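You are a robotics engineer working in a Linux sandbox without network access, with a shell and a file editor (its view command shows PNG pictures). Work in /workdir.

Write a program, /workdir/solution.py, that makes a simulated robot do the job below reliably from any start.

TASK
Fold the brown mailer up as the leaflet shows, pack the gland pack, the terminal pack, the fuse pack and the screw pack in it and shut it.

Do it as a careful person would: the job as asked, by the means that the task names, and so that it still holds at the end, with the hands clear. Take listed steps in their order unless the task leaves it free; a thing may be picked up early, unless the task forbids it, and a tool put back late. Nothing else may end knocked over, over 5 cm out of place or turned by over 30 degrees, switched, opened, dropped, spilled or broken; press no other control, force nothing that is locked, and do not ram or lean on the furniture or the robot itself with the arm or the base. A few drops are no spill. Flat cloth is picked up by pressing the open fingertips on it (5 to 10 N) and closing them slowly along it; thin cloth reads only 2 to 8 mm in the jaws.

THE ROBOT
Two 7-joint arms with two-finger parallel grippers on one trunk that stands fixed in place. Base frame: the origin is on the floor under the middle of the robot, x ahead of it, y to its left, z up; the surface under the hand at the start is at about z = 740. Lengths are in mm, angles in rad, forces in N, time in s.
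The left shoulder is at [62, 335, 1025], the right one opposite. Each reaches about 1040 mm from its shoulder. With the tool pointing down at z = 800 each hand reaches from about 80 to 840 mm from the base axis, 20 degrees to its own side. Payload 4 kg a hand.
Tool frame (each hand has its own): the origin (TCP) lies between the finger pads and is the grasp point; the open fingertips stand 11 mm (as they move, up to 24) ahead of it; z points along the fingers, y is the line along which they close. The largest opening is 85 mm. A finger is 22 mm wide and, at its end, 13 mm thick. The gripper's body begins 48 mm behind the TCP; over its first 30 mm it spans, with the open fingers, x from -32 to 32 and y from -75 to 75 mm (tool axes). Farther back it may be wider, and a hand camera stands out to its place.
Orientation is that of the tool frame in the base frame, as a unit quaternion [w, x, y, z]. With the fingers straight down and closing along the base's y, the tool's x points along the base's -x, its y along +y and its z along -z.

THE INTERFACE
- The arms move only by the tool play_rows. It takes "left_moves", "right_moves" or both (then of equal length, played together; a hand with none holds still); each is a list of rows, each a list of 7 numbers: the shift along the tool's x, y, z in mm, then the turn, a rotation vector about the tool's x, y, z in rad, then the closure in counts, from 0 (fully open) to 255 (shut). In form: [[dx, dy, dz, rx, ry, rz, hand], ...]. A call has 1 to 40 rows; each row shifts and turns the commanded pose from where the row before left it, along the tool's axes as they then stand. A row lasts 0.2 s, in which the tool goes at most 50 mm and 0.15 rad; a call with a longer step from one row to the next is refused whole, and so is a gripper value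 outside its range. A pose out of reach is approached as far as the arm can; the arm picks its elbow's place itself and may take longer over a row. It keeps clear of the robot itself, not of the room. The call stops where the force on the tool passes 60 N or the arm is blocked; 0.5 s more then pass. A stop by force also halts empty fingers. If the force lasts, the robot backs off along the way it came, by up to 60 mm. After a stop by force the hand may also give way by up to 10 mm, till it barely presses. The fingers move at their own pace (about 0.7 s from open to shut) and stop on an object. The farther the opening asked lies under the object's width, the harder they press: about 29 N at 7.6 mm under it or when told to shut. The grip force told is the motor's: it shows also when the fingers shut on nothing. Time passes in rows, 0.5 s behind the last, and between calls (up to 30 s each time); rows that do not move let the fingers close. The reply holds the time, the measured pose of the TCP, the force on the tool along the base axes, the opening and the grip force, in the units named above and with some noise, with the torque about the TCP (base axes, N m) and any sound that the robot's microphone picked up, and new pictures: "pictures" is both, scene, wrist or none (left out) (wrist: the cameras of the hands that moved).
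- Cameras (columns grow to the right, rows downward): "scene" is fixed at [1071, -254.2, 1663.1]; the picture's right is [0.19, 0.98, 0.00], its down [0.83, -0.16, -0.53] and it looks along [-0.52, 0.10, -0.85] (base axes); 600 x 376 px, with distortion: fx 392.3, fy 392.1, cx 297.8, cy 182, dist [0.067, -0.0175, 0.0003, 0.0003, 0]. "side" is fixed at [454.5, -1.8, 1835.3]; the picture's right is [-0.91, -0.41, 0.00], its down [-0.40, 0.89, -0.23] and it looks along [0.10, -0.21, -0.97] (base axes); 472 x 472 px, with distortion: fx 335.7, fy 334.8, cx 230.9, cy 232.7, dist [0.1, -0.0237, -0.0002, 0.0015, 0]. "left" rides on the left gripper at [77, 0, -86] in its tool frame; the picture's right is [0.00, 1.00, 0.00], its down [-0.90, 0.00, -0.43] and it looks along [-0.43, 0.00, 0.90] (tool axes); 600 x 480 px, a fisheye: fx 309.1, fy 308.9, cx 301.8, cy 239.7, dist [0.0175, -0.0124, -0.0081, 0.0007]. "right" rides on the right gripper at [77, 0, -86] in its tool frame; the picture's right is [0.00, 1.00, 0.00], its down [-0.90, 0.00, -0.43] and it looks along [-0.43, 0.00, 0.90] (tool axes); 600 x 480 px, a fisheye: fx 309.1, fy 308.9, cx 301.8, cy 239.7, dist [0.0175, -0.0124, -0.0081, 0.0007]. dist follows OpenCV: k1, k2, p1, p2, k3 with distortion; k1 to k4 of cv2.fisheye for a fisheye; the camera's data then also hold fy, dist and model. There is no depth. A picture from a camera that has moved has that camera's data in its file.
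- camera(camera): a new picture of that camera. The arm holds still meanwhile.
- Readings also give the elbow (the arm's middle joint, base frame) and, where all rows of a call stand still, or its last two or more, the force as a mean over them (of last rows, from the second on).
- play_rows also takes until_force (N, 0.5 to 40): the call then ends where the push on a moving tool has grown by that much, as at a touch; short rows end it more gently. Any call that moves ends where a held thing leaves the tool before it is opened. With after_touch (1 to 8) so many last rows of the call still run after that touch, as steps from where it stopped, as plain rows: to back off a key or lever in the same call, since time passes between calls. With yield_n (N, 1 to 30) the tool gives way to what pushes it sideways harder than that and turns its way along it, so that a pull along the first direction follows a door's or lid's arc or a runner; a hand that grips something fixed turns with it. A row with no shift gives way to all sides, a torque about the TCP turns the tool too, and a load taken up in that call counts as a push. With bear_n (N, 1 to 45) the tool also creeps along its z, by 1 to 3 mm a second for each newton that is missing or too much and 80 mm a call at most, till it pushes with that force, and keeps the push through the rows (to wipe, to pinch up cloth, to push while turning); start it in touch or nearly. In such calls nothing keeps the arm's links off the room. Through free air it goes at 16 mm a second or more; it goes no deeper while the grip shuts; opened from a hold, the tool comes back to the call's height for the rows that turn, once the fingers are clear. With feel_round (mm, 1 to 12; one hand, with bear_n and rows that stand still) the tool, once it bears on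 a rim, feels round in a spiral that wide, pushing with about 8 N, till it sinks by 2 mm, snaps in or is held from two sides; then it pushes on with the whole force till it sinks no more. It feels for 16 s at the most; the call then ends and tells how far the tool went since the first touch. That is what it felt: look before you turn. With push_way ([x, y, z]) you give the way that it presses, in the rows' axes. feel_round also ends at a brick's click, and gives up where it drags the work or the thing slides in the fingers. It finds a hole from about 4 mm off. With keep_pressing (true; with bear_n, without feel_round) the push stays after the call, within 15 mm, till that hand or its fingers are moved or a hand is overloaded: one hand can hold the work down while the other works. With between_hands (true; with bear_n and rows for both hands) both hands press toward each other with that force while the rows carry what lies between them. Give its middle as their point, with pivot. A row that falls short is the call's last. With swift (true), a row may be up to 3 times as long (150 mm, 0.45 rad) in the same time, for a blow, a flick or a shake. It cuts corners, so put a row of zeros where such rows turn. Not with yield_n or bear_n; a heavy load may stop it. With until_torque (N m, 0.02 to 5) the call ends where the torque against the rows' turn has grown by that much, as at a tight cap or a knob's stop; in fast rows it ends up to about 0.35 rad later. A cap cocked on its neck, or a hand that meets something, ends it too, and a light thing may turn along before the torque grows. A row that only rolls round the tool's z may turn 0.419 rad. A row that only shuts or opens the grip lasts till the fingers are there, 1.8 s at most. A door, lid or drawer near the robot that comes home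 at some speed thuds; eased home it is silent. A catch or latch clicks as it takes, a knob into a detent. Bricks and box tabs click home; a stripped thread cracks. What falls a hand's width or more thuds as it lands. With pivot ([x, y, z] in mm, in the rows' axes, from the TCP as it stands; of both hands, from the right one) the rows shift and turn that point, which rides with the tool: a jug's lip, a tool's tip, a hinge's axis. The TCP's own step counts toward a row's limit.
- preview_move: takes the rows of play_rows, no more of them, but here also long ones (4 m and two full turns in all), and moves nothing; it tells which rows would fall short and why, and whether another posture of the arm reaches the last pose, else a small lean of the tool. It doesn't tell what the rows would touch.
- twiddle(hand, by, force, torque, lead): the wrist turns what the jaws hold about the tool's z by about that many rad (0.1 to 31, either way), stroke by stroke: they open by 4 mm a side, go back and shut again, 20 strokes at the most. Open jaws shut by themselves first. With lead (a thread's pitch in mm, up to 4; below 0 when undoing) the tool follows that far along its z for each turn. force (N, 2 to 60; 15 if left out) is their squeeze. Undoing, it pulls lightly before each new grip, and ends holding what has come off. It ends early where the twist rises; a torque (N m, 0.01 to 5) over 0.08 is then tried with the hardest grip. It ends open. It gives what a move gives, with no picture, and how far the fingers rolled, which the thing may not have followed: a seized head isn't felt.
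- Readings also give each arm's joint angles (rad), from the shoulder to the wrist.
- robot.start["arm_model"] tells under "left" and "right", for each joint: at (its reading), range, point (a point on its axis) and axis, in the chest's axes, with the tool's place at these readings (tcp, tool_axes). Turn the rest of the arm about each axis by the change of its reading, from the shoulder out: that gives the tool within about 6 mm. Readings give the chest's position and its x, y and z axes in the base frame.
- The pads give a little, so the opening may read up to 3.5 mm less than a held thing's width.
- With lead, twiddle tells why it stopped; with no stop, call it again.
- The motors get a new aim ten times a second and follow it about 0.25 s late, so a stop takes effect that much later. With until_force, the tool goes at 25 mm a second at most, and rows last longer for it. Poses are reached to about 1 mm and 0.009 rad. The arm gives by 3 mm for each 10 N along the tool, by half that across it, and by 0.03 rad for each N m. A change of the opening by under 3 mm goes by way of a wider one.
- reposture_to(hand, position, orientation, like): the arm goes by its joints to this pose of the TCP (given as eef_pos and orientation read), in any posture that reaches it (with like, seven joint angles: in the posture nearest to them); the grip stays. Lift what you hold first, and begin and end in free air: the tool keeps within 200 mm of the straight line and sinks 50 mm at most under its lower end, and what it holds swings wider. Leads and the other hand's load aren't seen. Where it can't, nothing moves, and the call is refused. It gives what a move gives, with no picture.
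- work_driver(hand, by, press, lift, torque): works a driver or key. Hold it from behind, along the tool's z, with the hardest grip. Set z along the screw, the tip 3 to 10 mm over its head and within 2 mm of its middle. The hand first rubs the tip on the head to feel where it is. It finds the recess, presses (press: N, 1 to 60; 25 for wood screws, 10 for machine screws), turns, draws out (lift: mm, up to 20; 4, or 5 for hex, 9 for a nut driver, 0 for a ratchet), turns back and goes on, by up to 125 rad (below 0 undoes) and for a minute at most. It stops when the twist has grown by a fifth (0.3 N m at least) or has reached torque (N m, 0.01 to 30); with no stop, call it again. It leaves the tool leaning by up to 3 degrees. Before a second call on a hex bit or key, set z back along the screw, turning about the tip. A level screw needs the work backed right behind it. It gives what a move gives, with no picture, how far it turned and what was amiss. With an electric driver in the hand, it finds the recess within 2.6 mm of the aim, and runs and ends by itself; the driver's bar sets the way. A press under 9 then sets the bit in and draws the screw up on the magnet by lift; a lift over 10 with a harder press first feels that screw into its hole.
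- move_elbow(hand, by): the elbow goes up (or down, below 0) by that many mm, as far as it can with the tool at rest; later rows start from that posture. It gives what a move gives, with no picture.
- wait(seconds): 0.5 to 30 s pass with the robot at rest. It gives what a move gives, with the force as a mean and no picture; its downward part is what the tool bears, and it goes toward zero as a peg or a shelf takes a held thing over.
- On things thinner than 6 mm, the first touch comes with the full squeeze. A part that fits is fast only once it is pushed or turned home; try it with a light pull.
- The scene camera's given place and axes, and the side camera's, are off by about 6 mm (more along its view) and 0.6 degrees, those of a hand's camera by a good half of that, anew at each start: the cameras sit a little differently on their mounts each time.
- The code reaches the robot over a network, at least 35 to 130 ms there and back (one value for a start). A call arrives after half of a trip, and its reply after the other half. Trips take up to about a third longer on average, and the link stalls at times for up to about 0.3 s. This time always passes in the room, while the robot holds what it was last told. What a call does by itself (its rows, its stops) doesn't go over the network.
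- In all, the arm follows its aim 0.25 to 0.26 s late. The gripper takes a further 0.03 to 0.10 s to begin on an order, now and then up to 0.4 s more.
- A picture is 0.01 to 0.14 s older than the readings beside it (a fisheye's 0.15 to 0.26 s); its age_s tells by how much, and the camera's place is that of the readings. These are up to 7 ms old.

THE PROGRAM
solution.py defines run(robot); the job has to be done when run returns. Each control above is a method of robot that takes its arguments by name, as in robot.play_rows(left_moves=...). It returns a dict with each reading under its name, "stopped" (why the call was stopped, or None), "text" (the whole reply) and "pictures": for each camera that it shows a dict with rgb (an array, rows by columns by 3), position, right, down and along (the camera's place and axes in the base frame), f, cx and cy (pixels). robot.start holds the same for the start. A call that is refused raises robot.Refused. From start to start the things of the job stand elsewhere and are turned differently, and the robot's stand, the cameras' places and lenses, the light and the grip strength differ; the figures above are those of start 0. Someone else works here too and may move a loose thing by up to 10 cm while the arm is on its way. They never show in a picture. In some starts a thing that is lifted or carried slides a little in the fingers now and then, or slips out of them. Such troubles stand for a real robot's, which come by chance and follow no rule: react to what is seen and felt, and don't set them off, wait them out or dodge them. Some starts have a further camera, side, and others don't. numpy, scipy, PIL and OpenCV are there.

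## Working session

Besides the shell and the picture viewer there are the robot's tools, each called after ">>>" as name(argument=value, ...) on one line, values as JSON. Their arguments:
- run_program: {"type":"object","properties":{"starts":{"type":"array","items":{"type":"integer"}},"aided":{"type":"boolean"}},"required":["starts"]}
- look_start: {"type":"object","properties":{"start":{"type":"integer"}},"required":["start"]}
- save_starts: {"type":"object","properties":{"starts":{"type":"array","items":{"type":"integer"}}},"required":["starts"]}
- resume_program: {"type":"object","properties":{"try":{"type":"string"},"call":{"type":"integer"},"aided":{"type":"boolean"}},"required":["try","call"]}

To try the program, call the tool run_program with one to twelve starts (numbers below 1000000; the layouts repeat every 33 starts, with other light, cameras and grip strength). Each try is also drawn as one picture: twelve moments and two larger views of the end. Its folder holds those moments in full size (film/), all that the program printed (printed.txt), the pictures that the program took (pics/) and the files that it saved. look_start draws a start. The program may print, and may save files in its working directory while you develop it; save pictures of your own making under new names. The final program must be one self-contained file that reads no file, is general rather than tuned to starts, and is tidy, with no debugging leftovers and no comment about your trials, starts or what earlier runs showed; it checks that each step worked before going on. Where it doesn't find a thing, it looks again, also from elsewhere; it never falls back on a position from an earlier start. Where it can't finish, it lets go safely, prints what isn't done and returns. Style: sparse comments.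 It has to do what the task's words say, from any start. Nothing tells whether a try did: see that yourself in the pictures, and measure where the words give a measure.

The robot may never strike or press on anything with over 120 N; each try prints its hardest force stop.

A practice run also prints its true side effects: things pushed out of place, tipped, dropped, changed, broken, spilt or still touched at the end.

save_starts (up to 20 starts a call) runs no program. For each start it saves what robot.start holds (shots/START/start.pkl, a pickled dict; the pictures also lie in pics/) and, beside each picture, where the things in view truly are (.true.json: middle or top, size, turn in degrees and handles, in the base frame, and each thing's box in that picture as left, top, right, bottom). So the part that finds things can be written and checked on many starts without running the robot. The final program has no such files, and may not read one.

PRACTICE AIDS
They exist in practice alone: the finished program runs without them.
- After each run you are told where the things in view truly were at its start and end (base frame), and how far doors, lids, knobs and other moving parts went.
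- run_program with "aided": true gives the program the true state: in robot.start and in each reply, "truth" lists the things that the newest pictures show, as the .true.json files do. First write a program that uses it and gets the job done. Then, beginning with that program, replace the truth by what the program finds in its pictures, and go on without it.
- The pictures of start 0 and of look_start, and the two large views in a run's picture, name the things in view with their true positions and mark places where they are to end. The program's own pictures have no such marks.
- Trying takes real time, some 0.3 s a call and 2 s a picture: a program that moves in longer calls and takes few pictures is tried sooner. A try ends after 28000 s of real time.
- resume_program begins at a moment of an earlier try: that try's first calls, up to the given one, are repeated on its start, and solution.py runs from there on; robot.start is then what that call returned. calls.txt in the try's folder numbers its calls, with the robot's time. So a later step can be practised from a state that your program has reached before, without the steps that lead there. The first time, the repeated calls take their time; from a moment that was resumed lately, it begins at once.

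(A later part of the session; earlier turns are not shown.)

>>> run_program(starts=[66,69,71,74,75,79,81,87], aided=true)

```text
start 66: the program ran to its end; ended at 689 s after 383 calls; force stops 0; side effects: none; picture: runs/086_start66/film.png
truly, at the start (base frame, mm): brown mailer middle [585.0, -159.0, 741.0], turned -67.0 degrees; gland pack middle [559.0, 308.0, 751.0], turned 89.0 degrees; brown mailer inside top [589.0, -157.0, 743.0], turned -67.0 degrees; terminal pack middle [522.0, -490.0, 750.0], turned 139.0 degrees; fuse pack middle [600.0, 196.0, 749.0], turned -138.0 degrees; screw pack middle [433.0, -239.0, 749.0], turned -107.0 degrees; brown mailer right front ear middle [550.0, -315.0, 741.0], turned to -0.0 degrees (shut 90.0, open 0.0); brown mailer left inner wall middle [504.0, 28.0, 741.0], turned to 0.0 degrees (shut 90.0, open 0.0); brown mailer front wall middle [497.0, -197.0, 741.0], turned to 0.0 degrees (shut 90.0, open 0.0); brown mailer left wall top middle [517.0, -3.0, 741.0], turned to 0.0 degrees (shut 90.0, open 0.0); brown mailer right outer wall middle [639.0, -283.0, 741.0], turned to 0.0 degrees (shut 90.0, open 0.0); brown mailer right wall top middle [653.0, -315.0, 741.0], turned to 0.0 degrees (shut 90.0, open 0.0); brown mailer right inner wall middle [666.0, -346.0, 741.0], turned to 0.0 degrees (shut 90.0, open 0.0); brown mailer left back ear middle [620.0, -4.0, 741.0], turned to 0.0 degrees (shut 90.0, open 0.0); brown mailer left outer wall middle [531.0, -35.0, 741.0], turned to 0.0 degrees (shut 90.0, open 0.0); brown mailer left lid wing middle [714.0, 23.0, 741.0], turned to 0.0 degrees (shut 90.0, open 0.0)
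truly, at the end (base frame, mm): brown mailer middle [467.0, 0.0, 741.0], turned 88.0 degrees; brown mailer right wall top middle [471.0, 100.0, 804.0], turned to 92.8 degrees (shut 90.0, open 0.0); brown mailer left wall top middle [463.0, -100.0, 804.0], turned to 92.8 degrees (shut 90.0, open 0.0); brown mailer right outer wall middle [471.0, 104.0, 773.0], turned to 89.6 degrees (shut 90.0, open 0.0); brown mailer right lid wing middle [466.0, 93.0, 781.0], turned to 89.0 degrees (shut 90.0, open 0.0); brown mailer left outer wall middle [463.0, -103.0, 773.0], turned to 89.6 degrees (shut 90.0, open 0.0); brown mailer right inner wall middle [470.0, 97.0, 773.0], turned to 86.6 degrees (shut 90.0, open 0.0); brown mailer left lid wing middle [459.0, -92.0, 781.0], turned to 88.8 degrees (shut 90.0, open 0.0); brown mailer left inner wall middle [463.0, -96.0, 773.0], turned to 86.7 degrees (shut 90.0, open 0.0); brown mailer lid middle [461.0, 0.0, 804.0], turned to 93.9 degrees (shut 90.0, open 0.0); brown mailer back wall middle [401.0, 3.0, 773.0], turned to 86.3 degrees (shut 90.0, open 0.0); brown mailer tuck flap middle [525.0, -2.0, 776.0], turned to 85.4 degrees (shut 90.0, open 0.0); brown mailer front wall middle [530.0, -2.0, 773.0], turned to 91.2 degrees (shut 90.0, open 0.0)
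truly, parts that move: brown mailer right front ear turns from 90 (shut) to 0 (open) degrees: -0 at the start, -27.9 to 157.4 on the way, 89.6 at the end; brown mailer left inner wall turns from 90 (shut) to 0 (open) degrees: 0 at the start, 0 to 104.4 on the way, 86.7 at the end; brown mailer front wall turns from 90 (shut) to 0 (open) degrees: 0 at the start, 0 to 146.9 on the way, 91.2 at the end; brown mailer left wall top turns from 90 (shut) to 0 (open) degrees: 0 at the start, -0.4 to 98.6 on the way, 92.8 at the end; brown mailer right outer wall turns from 90 (shut) to 0 (open) degrees: 0 at the start, 0 to 90.4 on the way, 89.6 at the end; brown mailer right wall top turns from 90 (shut) to 0 (open) degrees: 0 at the start, 0 to 98.5 on the way, 92.8 at the end; brown mailer right inner wall turns from 90 (shut) to 0 (open) degrees: 0 at the start, -0.1 to 108.9 on the way, 86.6 at the end; brown mailer left back ear turns from 90 (shut) to 0 (open) degrees: 0 at the start, -46.8 to 156.3 on the way, 89.6 at the end
reached shut

start 69: the program ran to its end; ended at 719 s after 390 calls; force stops 0; side effects: none; picture: runs/086_start69/film.png
truly, at the start (base frame, mm): brown mailer middle [646.0, 28.0, 741.0], turned 69.0 degrees; gland pack middle [510.0, 340.0, 751.0], turned -74.0 degrees; brown mailer inside top [643.0, 30.0, 743.0], turned 69.0 degrees; terminal pack middle [452.0, -148.0, 750.0], turned 83.0 degrees; fuse pack middle [432.0, 310.0, 749.0], turned -66.0 degrees; screw pack middle [481.0, -269.0, 749.0], turned 9.0 degrees; brown mailer left inner wall middle [572.0, -162.0, 741.0], turned to 0.0 degrees (shut 90.0, open 0.0); brown mailer left wall top middle [585.0, -130.0, 741.0], turned to 0.0 degrees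 (shut 90.0, open 0.0); brown mailer left outer wall middle [597.0, -98.0, 741.0], turned to 0.0 degrees (shut 90.0, open 0.0); brown mailer left back ear middle [512.0, -57.0, 741.0], turned to 0.0 degrees (shut 90.0, open 0.0); brown mailer left front ear middle [687.0, -126.0, 741.0], turned to -0.0 degrees (shut 90.0, open 0.0); brown mailer left lid wing middle [427.0, -10.0, 741.0], turned to 0.0 degrees (shut 90.0, open 0.0); brown mailer tuck flap middle [386.0, 130.0, 741.0], turned to -0.0 degrees (shut 90.0, open 0.0); brown mailer lid middle [470.0, 97.0, 741.0], turned to 0.0 degrees (shut 90.0, open 0.0); brown mailer right lid wing middle [511.0, 205.0, 741.0], turned to 0.0 degrees (shut 90.0, open 0.0); brown mailer back wall middle [557.0, 63.0, 741.0], turned to -0.0 degrees (shut 90.0, open 0.0)
truly, at the end (base frame, mm): brown mailer right wall top middle [491.0, 106.0, 804.0], turned to 92.0 degrees (shut 90.0, open 0.0); brown mailer left wall top middle [461.0, -92.0, 804.0], turned to 92.4 degrees (shut 90.0, open 0.0); brown mailer right outer wall middle [491.0, 110.0, 773.0], turned to 89.5 degrees (shut 90.0, open 0.0); brown mailer right lid wing middle [487.0, 99.0, 781.0], turned to 88.9 degrees (shut 90.0, open 0.0); brown mailer right inner wall middle [490.0, 103.0, 773.0], turned to 87.4 degrees (shut 90.0, open 0.0); brown mailer right front ear middle [528.0, 101.0, 774.0], turned to 89.5 degrees (shut 90.0, open 0.0); brown mailer left outer wall middle [461.0, -95.0, 773.0], turned to 89.5 degrees (shut 90.0, open 0.0); brown mailer left front ear middle [499.0, -97.0, 774.0], turned to 89.5 degrees (shut 90.0, open 0.0); brown mailer left lid wing middle [460.0, -84.0, 781.0], turned to 88.9 degrees (shut 90.0, open 0.0);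 brown mailer left inner wall middle [462.0, -88.0, 773.0], turned to 87.0 degrees (shut 90.0, open 0.0); brown mailer lid middle [472.0, 8.0, 805.0], turned to 92.2 degrees (shut 90.0, open 0.0); brown mailer back wall middle [411.0, 17.0, 773.0], turned to 87.6 degrees (shut 90.0, open 0.0); brown mailer tuck flap middle [535.0, -1.0, 777.0], turned to 86.5 degrees (shut 90.0, open 0.0); brown mailer front wall middle [542.0, -2.0, 773.0], turned to 85.1 degrees (shut 90.0, open 0.0)
truly, parts that move: brown mailer left inner wall turns from 90 (shut) to 0 (open) degrees: 0 at the start, 0 to 110 on the way, 87 at the end; brown mailer left wall top turns from 90 (shut) to 0 (open) degrees: 0 at the start, -0.4 to 98.7 on the way, 92.4 at the end; brown mailer left outer wall turns from 90 (shut) to 0 (open) degrees: 0 at the start, 0 to 90.5 on the way, 89.5 at the end; brown mailer left back ear turns from 90 (shut) to 0 (open) degrees: 0 at the start, -54.1 to 157.4 on the way, 89.6 at the end; brown mailer left front ear turns from 90 (shut) to 0 (open) degrees: -0 at the start, -31.1 to 160.4 on the way, 89.5 at the end; brown mailer left lid wing turns from 90 (shut) to 0 (open) degrees: 0 at the start, -0.6 to 94 on the way, 88.9 at the end; brown mailer tuck flap turns from 90 (shut) to 0 (open) degrees: -0 at the start, -0 to 124.1 on the way, 86.5 at the end; brown mailer lid turns from 90 (shut) to 0 (open) degrees: 0 at the start, -0.7 to 92.2 on the way, 92.2 at the end
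reached shut

start 71: the program ran to its end; ended at 754 s after 400 calls; force stops 0; side effects: none; picture: runs/086_start71/film.png
truly, at the start (base frame, mm): brown mailer middle [401.0, 80.0, 741.0], turned -132.0 degrees; gland pack middle [339.0, 385.0, 751.0], turned -131.0 degrees; brown mailer inside top [404.0, 78.0, 743.0], turned -132.0 degrees; terminal pack middle [413.0, -201.0, 750.0], turned -128.0 degrees; fuse pack middle [608.0, 316.0, 749.0], turned -156.0 degrees; screw pack middle [324.0, -257.0, 749.0], turned 115.0 degrees; brown mailer right lid wing middle [467.0, -133.0, 741.0], turned to 0.0 degrees (shut 90.0, open 0.0); brown mailer lid middle [543.0, -46.0, 741.0], turned to -0.0 degrees (shut 90.0, open 0.0); brown mailer tuck flap middle [610.0, -106.0, 741.0], turned to -0.0 degrees (shut 90.0, open 0.0); brown mailer right back ear middle [386.0, -78.0, 741.0], turned to 0.0 degrees (shut 90.0, open 0.0); brown mailer back wall middle [473.0, 17.0, 741.0], turned to -0.0 degrees (shut 90.0, open 0.0); brown mailer left lid wing middle [621.0, 40.0, 741.0], turned to 0.0 degrees (shut 90.0, open 0.0); brown mailer left inner wall middle [537.0, 233.0, 741.0], turned to 0.0 degrees (shut 90.0, open 0.0); brown mailer left front ear middle [417.0, 239.0, 741.0], turned to -0.0 degrees (shut 90.0, open 0.0); brown mailer left wall top middle [514.0, 207.0, 741.0], turned to 0.0 degrees (shut 90.0, open 0.0); brown mailer right outer wall middle [312.0, -20.0, 741.0], turned to 0.0 degrees (shut 90.0, open 0.0)
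truly, at the end (base frame, mm): brown mailer middle [468.0, -1.0, 741.0], turned 91.0 degrees; brown mailer left wall top middle [470.0, -101.0, 804.0], turned to 92.8 degrees (shut 90.0, open 0.0); brown mailer right wall top middle [466.0, 100.0, 804.0], turned to 92.2 degrees (shut 90.0, open 0.0); brown mailer left outer wall middle [471.0, -104.0, 773.0], turned to 89.6 degrees (shut 90.0, open 0.0); brown mailer right outer wall middle [466.0, 103.0, 773.0], turned to 89.6 degrees (shut 90.0, open 0.0); brown mailer left lid wing middle [467.0, -93.0, 781.0], turned to 88.8 degrees (shut 90.0, open 0.0); brown mailer left inner wall middle [470.0, -97.0, 773.0], turned to 86.7 degrees (shut 90.0, open 0.0); brown mailer right lid wing middle [463.0, 92.0, 781.0], turned to 89.0 degrees (shut 90.0, open 0.0); brown mailer right inner wall middle [466.0, 96.0, 773.0], turned to 87.2 degrees (shut 90.0, open 0.0); brown mailer right front ear middle [501.0, 100.0, 771.0], turned to 89.6 degrees (shut 90.0, open 0.0); brown mailer lid middle [464.0, -1.0, 804.0], turned to 92.7 degrees (shut 90.0, open 0.0); brown mailer back wall middle [403.0, -2.0, 773.0], turned to 87.3 degrees (shut 90.0, open 0.0); brown mailer tuck flap middle [528.0, 1.0, 776.0], turned to 86.7 degrees (shut 90.0, open 0.0); brown mailer front wall middle [532.0, 1.0, 773.0], turned to 91.2 degrees (shut 90.0, open 0.0)
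truly, parts that move: brown mailer right lid wing turns from 90 (shut) to 0 (open) degrees: 0 at the start, -0.1 to 94.6 on the way, 89 at the end; brown mailer lid turns from 90 (shut) to 0 (open) degrees: -0 at the start, -0 to 92.7 on the way, 92.7 at the end; brown mailer tuck flap turns from 90 (shut) to 0 (open) degrees: -0 at the start, -0.1 to 130 on the way, 86.7 at the end; brown mailer right back ear turns from 90 (shut) to 0 (open) degrees: 0 at the start, -32.9 to 158 on the way, 89.5 at the end; brown mailer back wall turns from 90 (shut) to 0 (open) degrees: -0 at the start, -0 to 149.2 on the way, 87.3 at the end; brown mailer left lid wing turns from 90 (shut) to 0 (open) degrees: 0 at the start, -0.1 to 94.7 on the way, 88.8 at the end; brown mailer left inner wall turns from 90 (shut) to 0 (open) degrees: 0 at the start, 0 to 107.3 on the way, 86.7 at the end; brown mailer left front ear turns from 90 (shut) to 0 (open) degrees: -0 at the start, -31.4 to 161.6 on the way, 89.5 at the end
AGAIN the fuse pack isn't held as it should be t572
reached shut

start 74: the program ran to its end; ended at 700 s after 378 calls; force stops 0; side effects: none; picture: runs/086_start74/film.png
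truly, at the start (base frame, mm): brown mailer middle [496.0, 71.0, 741.0], turned -30.0 degrees; gland pack middle [365.0, 359.0, 751.0], turned 35.0 degrees; brown mailer inside top [498.0, 75.0, 743.0], turned -30.0 degrees; terminal pack middle [297.0, -158.0, 750.0], turned -53.0 degrees; fuse pack middle [286.0, 269.0, 749.0], turned -122.0 degrees; screw pack middle [324.0, -265.0, 749.0], turned 94.0 degrees; brown mailer left lid wing middle [490.0, 294.0, 741.0], turned to 0.0 degrees (shut 90.0, open 0.0); brown mailer right front ear middle [560.0, -74.0, 741.0], turned to -0.0 degrees (shut 90.0, open 0.0); brown mailer lid middle [590.0, 236.0, 741.0], turned to 0.0 degrees (shut 90.0, open 0.0); brown mailer tuck flap middle [635.0, 314.0, 741.0], turned to -0.0 degrees (shut 90.0, open 0.0); brown mailer left back ear middle [431.0, 217.0, 741.0], turned to 0.0 degrees (shut 90.0, open 0.0); brown mailer front wall middle [448.0, -11.0, 741.0], turned to 0.0 degrees (shut 90.0, open 0.0); brown mailer right outer wall middle [613.0, 4.0, 741.0], turned to 0.0 degrees (shut 90.0, open 0.0); brown mailer right wall top middle [643.0, -13.0, 741.0], turned to 0.0 degrees (shut 90.0, open 0.0); brown mailer back wall middle [543.0, 154.0, 741.0], turned to -0.0 degrees (shut 90.0, open 0.0); brown mailer right inner wall middle [673.0, -30.0, 741.0], turned to 0.0 degrees (shut 90.0, open 0.0)
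truly, at the end (base frame, mm): brown mailer right wall top middle [467.0, 103.0, 804.0], turned to 91.7 degrees (shut 90.0, open 0.0); brown mailer left wall top middle [467.0, -97.0, 804.0], turned to 91.7 degrees (shut 90.0, open 0.0); brown mailer right outer wall middle [467.0, 106.0, 773.0], turned to 89.6 degrees (shut 90.0, open 0.0); brown mailer left outer wall middle [467.0, -101.0, 773.0], turned to 89.6 degrees (shut 90.0, open 0.0); brown mailer right lid wing middle [463.0, 95.0, 781.0], turned to 89.0 degrees (shut 90.0, open 0.0); brown mailer right inner wall middle [467.0, 99.0, 773.0], turned to 87.6 degrees (shut 90.0, open 0.0); brown mailer left lid wing middle [463.0, -90.0, 781.0], turned to 88.7 degrees (shut 90.0, open 0.0); brown mailer left inner wall middle [467.0, -94.0, 773.0], turned to 87.9 degrees (shut 90.0, open 0.0); brown mailer right front ear middle [502.0, 103.0, 771.0], turned to 89.6 degrees (shut 90.0, open 0.0); brown mailer lid middle [462.0, 3.0, 804.0], turned to 93.8 degrees (shut 90.0, open 0.0); brown mailer back wall middle [401.0, 3.0, 773.0], turned to 86.5 degrees (shut 90.0, open 0.0); brown mailer tuck flap middle [526.0, 3.0, 776.0], turned to 85.5 degrees (shut 90.0, open 0.0); brown mailer front wall middle [531.0, 3.0, 773.0], turned to 91.2 degrees (shut 90.0, open 0.0)
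truly, parts that move: brown mailer left lid wing turns from 90 (shut) to 0 (open) degrees: 0 at the start, -0.4 to 94.1 on the way, 88.7 at the end; brown mailer right front ear turns from 90 (shut) to 0 (open) degrees: -0 at the start, -27.9 to 161.7 on the way, 89.6 at the end; brown mailer lid turns from 90 (shut) to 0 (open) degrees: 0 at the start, 0 to 93.8 on the way, 93.8 at the end; brown mailer tuck flap turns from 90 (shut) to 0 (open) degrees: -0 at the start, -0 to 130.8 on the way, 85.5 at the end; brown mailer left back ear turns from 90 (shut) to 0 (open) degrees: 0 at the start, -44.2 to 157.6 on the way, 90 at the end; brown mailer front wall turns from 90 (shut) to 0 (open) degrees: 0 at the start, 0 to 147 on the way, 91.2 at the end; brown mailer right outer wall turns from 90 (shut) to 0 (open) degrees: 0 at the start, 0 to 90.5 on the way, 89.6 at the end; brown mailer right wall top turns from 90 (shut) to 0 (open) degrees: 0 at the start, 0 to 98.2 on the way, 91.7 at the end
reached shut

start 75: the program ran to its end; ended at 748 s after 400 calls; force stops 0; side effects: none; picture: runs/086_start75/film.png
truly, at the start (base frame, mm): brown mailer middle [628.0, -124.0, 741.0], turned 1.0 degrees; gland pack middle [591.0, 228.0, 751.0], turned -167.0 degrees; brown mailer inside top [628.0, -120.0, 743.0], turned 1.0 degrees; terminal pack middle [682.0, -316.0, 750.0], turned -59.0 degrees; fuse pack middle [401.0, 215.0, 749.0], turned -62.0 degrees; screw pack middle [423.0, -270.0, 749.0], turned 91.0 degrees; brown mailer left front ear middle [501.0, -220.0, 741.0], turned to -0.0 degrees (shut 90.0, open 0.0); brown mailer left outer wall middle [493.0, -126.0, 741.0], turned to 0.0 degrees (shut 90.0, open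 0.0); brown mailer left wall top middle [458.0, -127.0, 741.0], turned to 0.0 degrees (shut 90.0, open 0.0); brown mailer left inner wall middle [424.0, -127.0, 741.0], turned to 0.0 degrees (shut 90.0, open 0.0); brown mailer front wall middle [629.0, -220.0, 741.0], turned to 0.0 degrees (shut 90.0, open 0.0); brown mailer left lid wing middle [510.0, 65.0, 741.0], turned to 0.0 degrees (shut 90.0, open 0.0); brown mailer left back ear middle [498.0, -32.0, 741.0], turned to 0.0 degrees (shut 90.0, open 0.0); brown mailer tuck flap middle [624.0, 155.0, 741.0], turned to -0.0 degrees (shut 90.0, open 0.0); brown mailer lid middle [625.0, 65.0, 741.0], turned to 0.0 degrees (shut 90.0, open 0.0); brown mailer back wall middle [627.0, -29.0, 741.0], turned to -0.0 degrees (shut 90.0, open 0.0)
truly, at the end (base frame, mm): brown mailer middle [466.0, 1.0, 741.0], turned 90.0 degrees; brown mailer right wall top middle [466.0, 101.0, 804.0], turned to 92.3 degrees (shut 90.0, open 0.0); brown mailer left wall top middle [466.0, -99.0, 805.0], turned to 89.8 degrees (shut 90.0, open 0.0); brown mailer right outer wall middle [466.0, 105.0, 773.0], turned to 89.6 degrees (shut 90.0, open 0.0); brown mailer left outer wall middle [466.0, -102.0, 773.0], turned to 89.6 degrees (shut 90.0, open 0.0); brown mailer right lid wing middle [462.0, 93.0, 781.0], turned to 89.0 degrees (shut 90.0, open 0.0); brown mailer left lid wing middle [462.0, -92.0, 781.0], turned to 88.4 degrees (shut 90.0, open 0.0); brown mailer right inner wall middle [466.0, 97.0, 773.0], turned to 87.1 degrees (shut 90.0, open 0.0); brown mailer left inner wall middle [466.0, -96.0, 774.0], turned to 90.1 degrees (shut 90.0, open 0.0); brown mailer right front ear middle [501.0, 101.0, 771.0], turned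 to 89.6 degrees (shut 90.0, open 0.0); brown mailer lid middle [461.0, 1.0, 804.0], turned to 93.0 degrees (shut 90.0, open 0.0); brown mailer back wall middle [400.0, 1.0, 773.0], turned to 87.0 degrees (shut 90.0, open 0.0); brown mailer tuck flap middle [525.0, 1.0, 776.0], turned to 86.4 degrees (shut 90.0, open 0.0); brown mailer front wall middle [529.0, 1.0, 773.0], turned to 91.2 degrees (shut 90.0, open 0.0)
truly, parts that move: brown mailer left front ear turns from 90 (shut) to 0 (open) degrees: -0 at the start, -27.9 to 160.6 on the way, 89.9 at the end; brown mailer left outer wall turns from 90 (shut) to 0 (open) degrees: 0 at the start, -0.1 to 90.5 on the way, 89.6 at the end; brown mailer left wall top turns from 90 (shut) to 0 (open) degrees: 0 at the start, -0.3 to 98.3 on the way, 89.8 at the end; brown mailer left inner wall turns from 90 (shut) to 0 (open) degrees: 0 at the start, 0 to 107.1 on the way, 90.1 at the end; brown mailer front wall turns from 90 (shut) to 0 (open) degrees: 0 at the start, 0 to 147.1 on the way, 91.2 at the end; brown mailer left lid wing turns from 90 (shut) to 0 (open) degrees: 0 at the start, 0 to 95.1 on the way, 88.4 at the end; brown mailer left back ear turns from 90 (shut) to 0 (open) degrees: 0 at the start, -42.8 to 157.7 on the way, 89.9 at the end; brown mailer tuck flap turns from 90 (shut) to 0 (open) degrees: -0 at the start, -0 to 131.2 on the way, 86.4 at the end
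AGAIN stopped in row 9 (left hand): the held thing left the tool; the commanded pose is now the measured one t78
AGAIN the fuse pack isn't held as it should be t104
AGAIN stopped in row 11 (right hand): the force on the tool changed by as much as was asked; the commanded pos t582
reached shut

start 79: the program ran to its end; ended at 694 s after 370 calls; force stops 0; side effects: none; picture: runs/086_start79/film.png
truly, at the start (base frame, mm): brown mailer middle [675.0, 100.0, 741.0], turned 97.0 degrees; gland pack middle [732.0, 377.0, 751.0], turned -51.0 degrees; brown mailer inside top [671.0, 100.0, 743.0], turned 97.0 degrees; terminal pack middle [564.0, -339.0, 750.0], turned 5.0 degrees; fuse pack middle [528.0, 341.0, 749.0], turned -80.0 degrees; screw pack middle [600.0, -181.0, 749.0], turned -57.0 degrees; brown mailer left lid wing middle [501.0, -38.0, 741.0], turned to 0.0 degrees (shut 90.0, open 0.0); brown mailer left back ear middle [598.0, -39.0, 741.0], turned to 0.0 degrees (shut 90.0, open 0.0); brown mailer left inner wall middle [701.0, -102.0, 741.0], turned to 0.0 degrees (shut 90.0, open 0.0); brown mailer left wall top middle [697.0, -68.0, 741.0], turned to 0.0 degrees (shut 90.0, open 0.0); brown mailer left outer wall middle [692.0, -34.0, 741.0], turned to 0.0 degrees (shut 90.0, open 0.0); brown mailer lid middle [487.0, 76.0, 741.0], turned to -0.0 degrees (shut 90.0, open 0.0); brown mailer back wall middle [580.0, 88.0, 741.0], turned to -0.0 degrees (shut 90.0, open 0.0); brown mailer tuck flap middle [398.0, 65.0, 741.0], turned to -0.0 degrees (shut 90.0, open 0.0); brown mailer right lid wing middle [471.0, 191.0, 741.0], turned to 0.0 degrees (shut 90.0, open 0.0); brown mailer right back ear middle [566.0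, 216.0, 741.0], turned to 0.0 degrees (shut 90.0, open 0.0)
truly, at the end (base frame, mm): brown mailer middle [470.0, 1.0, 741.0], turned 90.0 degrees; brown mailer right wall top middle [471.0, 102.0, 804.0], turned to 92.0 degrees (shut 90.0, open 0.0); brown mailer left wall top middle [469.0, -99.0, 804.0], turned to 92.6 degrees (shut 90.0, open 0.0); brown mailer right outer wall middle [471.0, 105.0, 773.0], turned to 89.6 degrees (shut 90.0, open 0.0); brown mailer left outer wall middle [469.0, -102.0, 773.0], turned to 89.6 degrees (shut 90.0, open 0.0); brown mailer right lid wing middle [467.0, 94.0, 781.0], turned to 89.0 degrees (shut 90.0, open 0.0); brown mailer right inner wall middle [471.0, 98.0, 773.0], turned to 87.4 degrees (shut 90.0, open 0.0); brown mailer left lid wing middle [465.0, -91.0, 781.0], turned to 88.9 degrees (shut 90.0, open 0.0); brown mailer right front ear middle [506.0, 101.0, 771.0], turned to 89.6 degrees (shut 90.0, open 0.0); brown mailer left inner wall middle [469.0, -95.0, 773.0], turned to 86.8 degrees (shut 90.0, open 0.0); brown mailer lid middle [465.0, 1.0, 805.0], turned to 93.4 degrees (shut 90.0, open 0.0); brown mailer back wall middle [404.0, 2.0, 773.0], turned to 86.4 degrees (shut 90.0, open 0.0); brown mailer tuck flap middle [529.0, 1.0, 777.0], turned to 85.9 degrees (shut 90.0, open 0.0); brown mailer front wall middle [534.0, 1.0, 773.0], turned to 91.2 degrees (shut 90.0, open 0.0)
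truly, parts that move: brown mailer left lid wing turns from 90 (shut) to 0 (open) degrees: 0 at the start, 0 to 94.2 on the way, 88.9 at the end; brown mailer left back ear turns from 90 (shut) to 0 (open) degrees: 0 at the start, -43 to 152.8 on the way, 89.6 at the end; brown mailer left inner wall turns from 90 (shut) to 0 (open) degrees: 0 at the start, 0 to 107.8 on the way, 86.8 at the end; brown mailer left wall top turns from 90 (shut) to 0 (open) degrees: 0 at the start, -0.4 to 98.8 on the way, 92.6 at the end; brown mailer left outer wall turns from 90 (shut) to 0 (open) degrees: 0 at the start, -0.1 to 90.4 on the way, 89.6 at the end; brown mailer lid turns from 90 (shut) to 0 (open) degrees: -0 at the start, -1.6 to 93.4 on the way, 93.4 at the end; brown mailer back wall turns from 90 (shut) to 0 (open) degrees: -0 at the start, -0.1 to 151.6 on the way, 86.4 at the end; brown mailer tuck flap turns from 90 (shut) to 0 (open) degrees: -0 at the start, -0 to 123.4 on the way, 85.9 at the end
AGAIN the screw pack isn't held as it should be t74
reached shut

start 81: the program ran to its end; ended at 758 s after 438 calls; force stops 0; side effects: none; picture: runs/086_start81/film.png
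truly, at the start (base frame, mm): brown mailer middle [584.0, -179.0, 741.0], turned 39.0 degrees; gland pack middle [524.0, 319.0, 751.0], turned -113.0 degrees; brown mailer inside top [581.0, -176.0, 743.0], turned 39.0 degrees; terminal pack middle [451.0, -450.0, 750.0], turned 124.0 degrees; fuse pack middle [686.0, 201.0, 749.0], turned 5.0 degrees; screw pack middle [563.0, -421.0, 749.0], turned -121.0 degrees; brown mailer right lid wing middle [553.0, 42.0, 741.0], turned to 0.0 degrees (shut 90.0, open 0.0); brown mailer left wall top middle [452.0, -286.0, 741.0], turned to 0.0 degrees (shut 90.0, open 0.0); brown mailer left outer wall middle [479.0, -264.0, 741.0], turned to 0.0 degrees (shut 90.0, open 0.0); brown mailer left inner wall middle [425.0, -308.0, 741.0], turned to 0.0 degrees (shut 90.0, open 0.0); brown mailer left front ear middle [543.0, -334.0, 741.0], turned to -0.0 degrees (shut 90.0, open 0.0); brown mailer left back ear middle [424.0, -187.0, 741.0], turned to 0.0 degrees (shut 90.0, open 0.0); brown mailer tuck flap middle [408.0, 38.0, 741.0], turned to -0.0 degrees (shut 90.0, open 0.0); brown mailer lid middle [464.0, -32.0, 741.0], turned to 0.0 degrees (shut 90.0, open 0.0); brown mailer right back ear middle [624.0, -25.0, 741.0], turned to 0.0 degrees (shut 90.0, open 0.0); brown mailer front wall middle [644.0, -253.0, 741.0], turned to 0.0 degrees (shut 90.0, open 0.0)
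truly, at the end (base frame, mm): brown mailer right wall top middle [471.0, 100.0, 804.0], turned to 90.7 degrees (shut 90.0, open 0.0); brown mailer left wall top middle [465.0, -100.0, 804.0], turned to 91.2 degrees (shut 90.0, open 0.0); brown mailer right outer wall middle [471.0, 104.0, 773.0], turned to 89.5 degrees (shut 90.0, open 0.0); brown mailer left outer wall middle [465.0, -103.0, 773.0], turned to 89.5 degrees (shut 90.0, open 0.0); brown mailer right lid wing middle [465.0, 93.0, 781.0], turned to 89.0 degrees (shut 90.0, open 0.0); brown mailer right inner wall middle [470.0, 97.0, 773.0], turned to 88.6 degrees (shut 90.0, open 0.0); brown mailer left lid wing middle [460.0, -92.0, 781.0], turned to 88.8 degrees (shut 90.0, open 0.0); brown mailer left inner wall middle [465.0, -96.0, 773.0], turned to 88.3 degrees (shut 90.0, open 0.0); brown mailer left front ear middle [503.0, -101.0, 774.0], turned to 89.5 degrees (shut 90.0, open 0.0); brown mailer right front ear middle [509.0, 99.0, 774.0], turned to 89.5 degrees (shut 90.0, open 0.0); brown mailer lid middle [461.0, 0.0, 804.0], turned to 94.3 degrees (shut 90.0, open 0.0); brown mailer back wall middle [401.0, 2.0, 773.0], turned to 85.6 degrees (shut 90.0, open 0.0); brown mailer tuck flap middle [526.0, -1.0, 777.0], turned to 84.2 degrees (shut 90.0, open 0.0); brown mailer front wall middle [535.0, -2.0, 773.0], turned to 84.8 degrees (shut 90.0, open 0.0)
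truly, parts that move: brown mailer right lid wing turns from 90 (shut) to 0 (open) degrees: 0 at the start, -0.8 to 94.2 on the way, 89 at the end; brown mailer left wall top turns from 90 (shut) to 0 (open) degrees: 0 at the start, -0.4 to 98.4 on the way, 91.2 at the end; brown mailer left outer wall turns from 90 (shut) to 0 (open) degrees: 0 at the start, -0.1 to 90.5 on the way, 89.5 at the end; brown mailer left inner wall turns from 90 (shut) to 0 (open) degrees: 0 at the start, 0 to 108.9 on the way, 88.3 at the end; brown mailer left front ear turns from 90 (shut) to 0 (open) degrees: -0 at the start, -28.1 to 160.9 on the way, 89.5 at the end; brown mailer left back ear turns from 90 (shut) to 0 (open) degrees: 0 at the start, -43.8 to 155.2 on the way, 89.6 at the end; brown mailer tuck flap turns from 90 (shut) to 0 (open) degrees: -0 at the start, -0 to 127.7 on the way, 84.2 at the end; brown mailer lid turns from 90 (shut) to 0 (open) degrees: 0 at the start, 0 to 94.3 on the way, 94.3 at the end
AGAIN stopped in row 16 (left hand): the held thing left the tool; the commanded pose is now the measured one t498
reached shut

start 87: the program ran to its end; ended at 756 s after 423 calls; force stops 0; side effects: none; picture: runs/086_start87/film.png
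truly, at the start (base frame, mm): brown mailer middle [487.0, 82.0, 741.0], turned -56.0 degrees; gland pack middle [461.0, 369.0, 751.0], turned 17.0 degrees; brown mailer inside top [491.0, 84.0, 743.0], turned -56.0 degrees; terminal pack middle [675.0, -175.0, 750.0], turned 4.0 degrees; fuse pack middle [561.0, 390.0, 749.0], turned -65.0 degrees; screw pack middle [429.0, -153.0, 749.0], turned -43.0 degrees; brown mailer right front ear middle [482.0, -77.0, 741.0], turned to -0.0 degrees (shut 90.0, open 0.0); brown mailer right inner wall middle [602.0, -87.0, 741.0], turned to 0.0 degrees (shut 90.0, open 0.0); brown mailer right wall top middle [583.0, -58.0, 741.0], turned to 0.0 degrees (shut 90.0, open 0.0); brown mailer right outer wall middle [563.0, -29.0, 741.0], turned to 0.0 degrees (shut 90.0, open 0.0); brown mailer left lid wing middle [580.0, 285.0, 741.0], turned to 0.0 degrees (shut 90.0, open 0.0); brown mailer front wall middle [409.0, 28.0, 741.0], turned to 0.0 degrees (shut 90.0, open 0.0); brown mailer right back ear middle [638.0, 29.0, 741.0], turned to 0.0 degrees (shut 90.0, open 0.0); brown mailer left back ear middle [493.0, 241.0, 741.0], turned to 0.0 degrees (shut 90.0, open 0.0); brown mailer left inner wall middle [372.0, 251.0, 741.0], turned to 0.0 degrees (shut 90.0, open 0.0); brown mailer left wall top middle [392.0, 222.0, 741.0], turned to 0.0 degrees (shut 90.0, open 0.0)
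truly, at the end (base frame, mm): brown mailer middle [467.0, 0.0, 741.0], turned 91.0 degrees; brown mailer right wall top middle [466.0, 100.0, 804.0], turned to 92.4 degrees (shut 90.0, open 0.0); brown mailer left wall top middle [468.0, -100.0, 804.0], turned to 91.2 degrees (shut 90.0, open 0.0); brown mailer right outer wall middle [466.0, 104.0, 773.0], turned to 89.6 degrees (shut 90.0, open 0.0); brown mailer left outer wall middle [468.0, -104.0, 773.0], turned to 89.6 degrees (shut 90.0, open 0.0); brown mailer right lid wing middle [463.0, 92.0, 781.0], turned to 89.0 degrees (shut 90.0, open 0.0); brown mailer right inner wall middle [466.0, 96.0, 773.0], turned to 86.9 degrees (shut 90.0, open 0.0); brown mailer left lid wing middle [465.0, -92.0, 781.0], turned to 88.8 degrees (shut 90.0, open 0.0); brown mailer right front ear middle [501.0, 100.0, 771.0], turned to 89.6 degrees (shut 90.0, open 0.0); brown mailer left inner wall middle [468.0, -96.0, 773.0], turned to 88.3 degrees (shut 90.0, open 0.0); brown mailer lid middle [462.0, 0.0, 805.0], turned to 92.9 degrees (shut 90.0, open 0.0); brown mailer back wall middle [402.0, -1.0, 773.0], turned to 87.0 degrees (shut 90.0, open 0.0); brown mailer tuck flap middle [526.0, 1.0, 777.0], turned to 86.5 degrees (shut 90.0, open 0.0); brown mailer front wall middle [531.0, 1.0, 773.0], turned to 91.2 degrees (shut 90.0, open 0.0)
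truly, parts that move: brown mailer right front ear turns from 90 (shut) to 0 (open) degrees: -0 at the start, -30.9 to 159.6 on the way, 89.6 at the end; brown mailer right inner wall turns from 90 (shut) to 0 (open) degrees: 0 at the start, 0 to 109.2 on the way, 86.9 at the end; brown mailer right wall top turns from 90 (shut) to 0 (open) degrees: 0 at the start, 0 to 98.5 on the way, 92.4 at the end; brown mailer right outer wall turns from 90 (shut) to 0 (open) degrees: 0 at the start, 0 to 90.5 on the way, 89.6 at the end; brown mailer left lid wing turns from 90 (shut) to 0 (open) degrees: 0 at the start, -0.4 to 94.7 on the way, 88.8 at the end; brown mailer front wall turns from 90 (shut) to 0 (open) degrees: 0 at the start, 0 to 147.8 on the way, 91.2 at the end; brown mailer right back ear turns from 90 (shut) to 0 (open) degrees: 0 at the start, -43.4 to 158.9 on the way, 89.5 at the end; brown mailer left back ear turns from 90 (shut) to 0 (open) degrees: 0 at the start, -43.4 to 156.4 on the way, 89.6 at the end
AGAIN stopped in row 6 (left hand): the held thing left the tool; the commanded pose is now the measured one t58
reached shut
```

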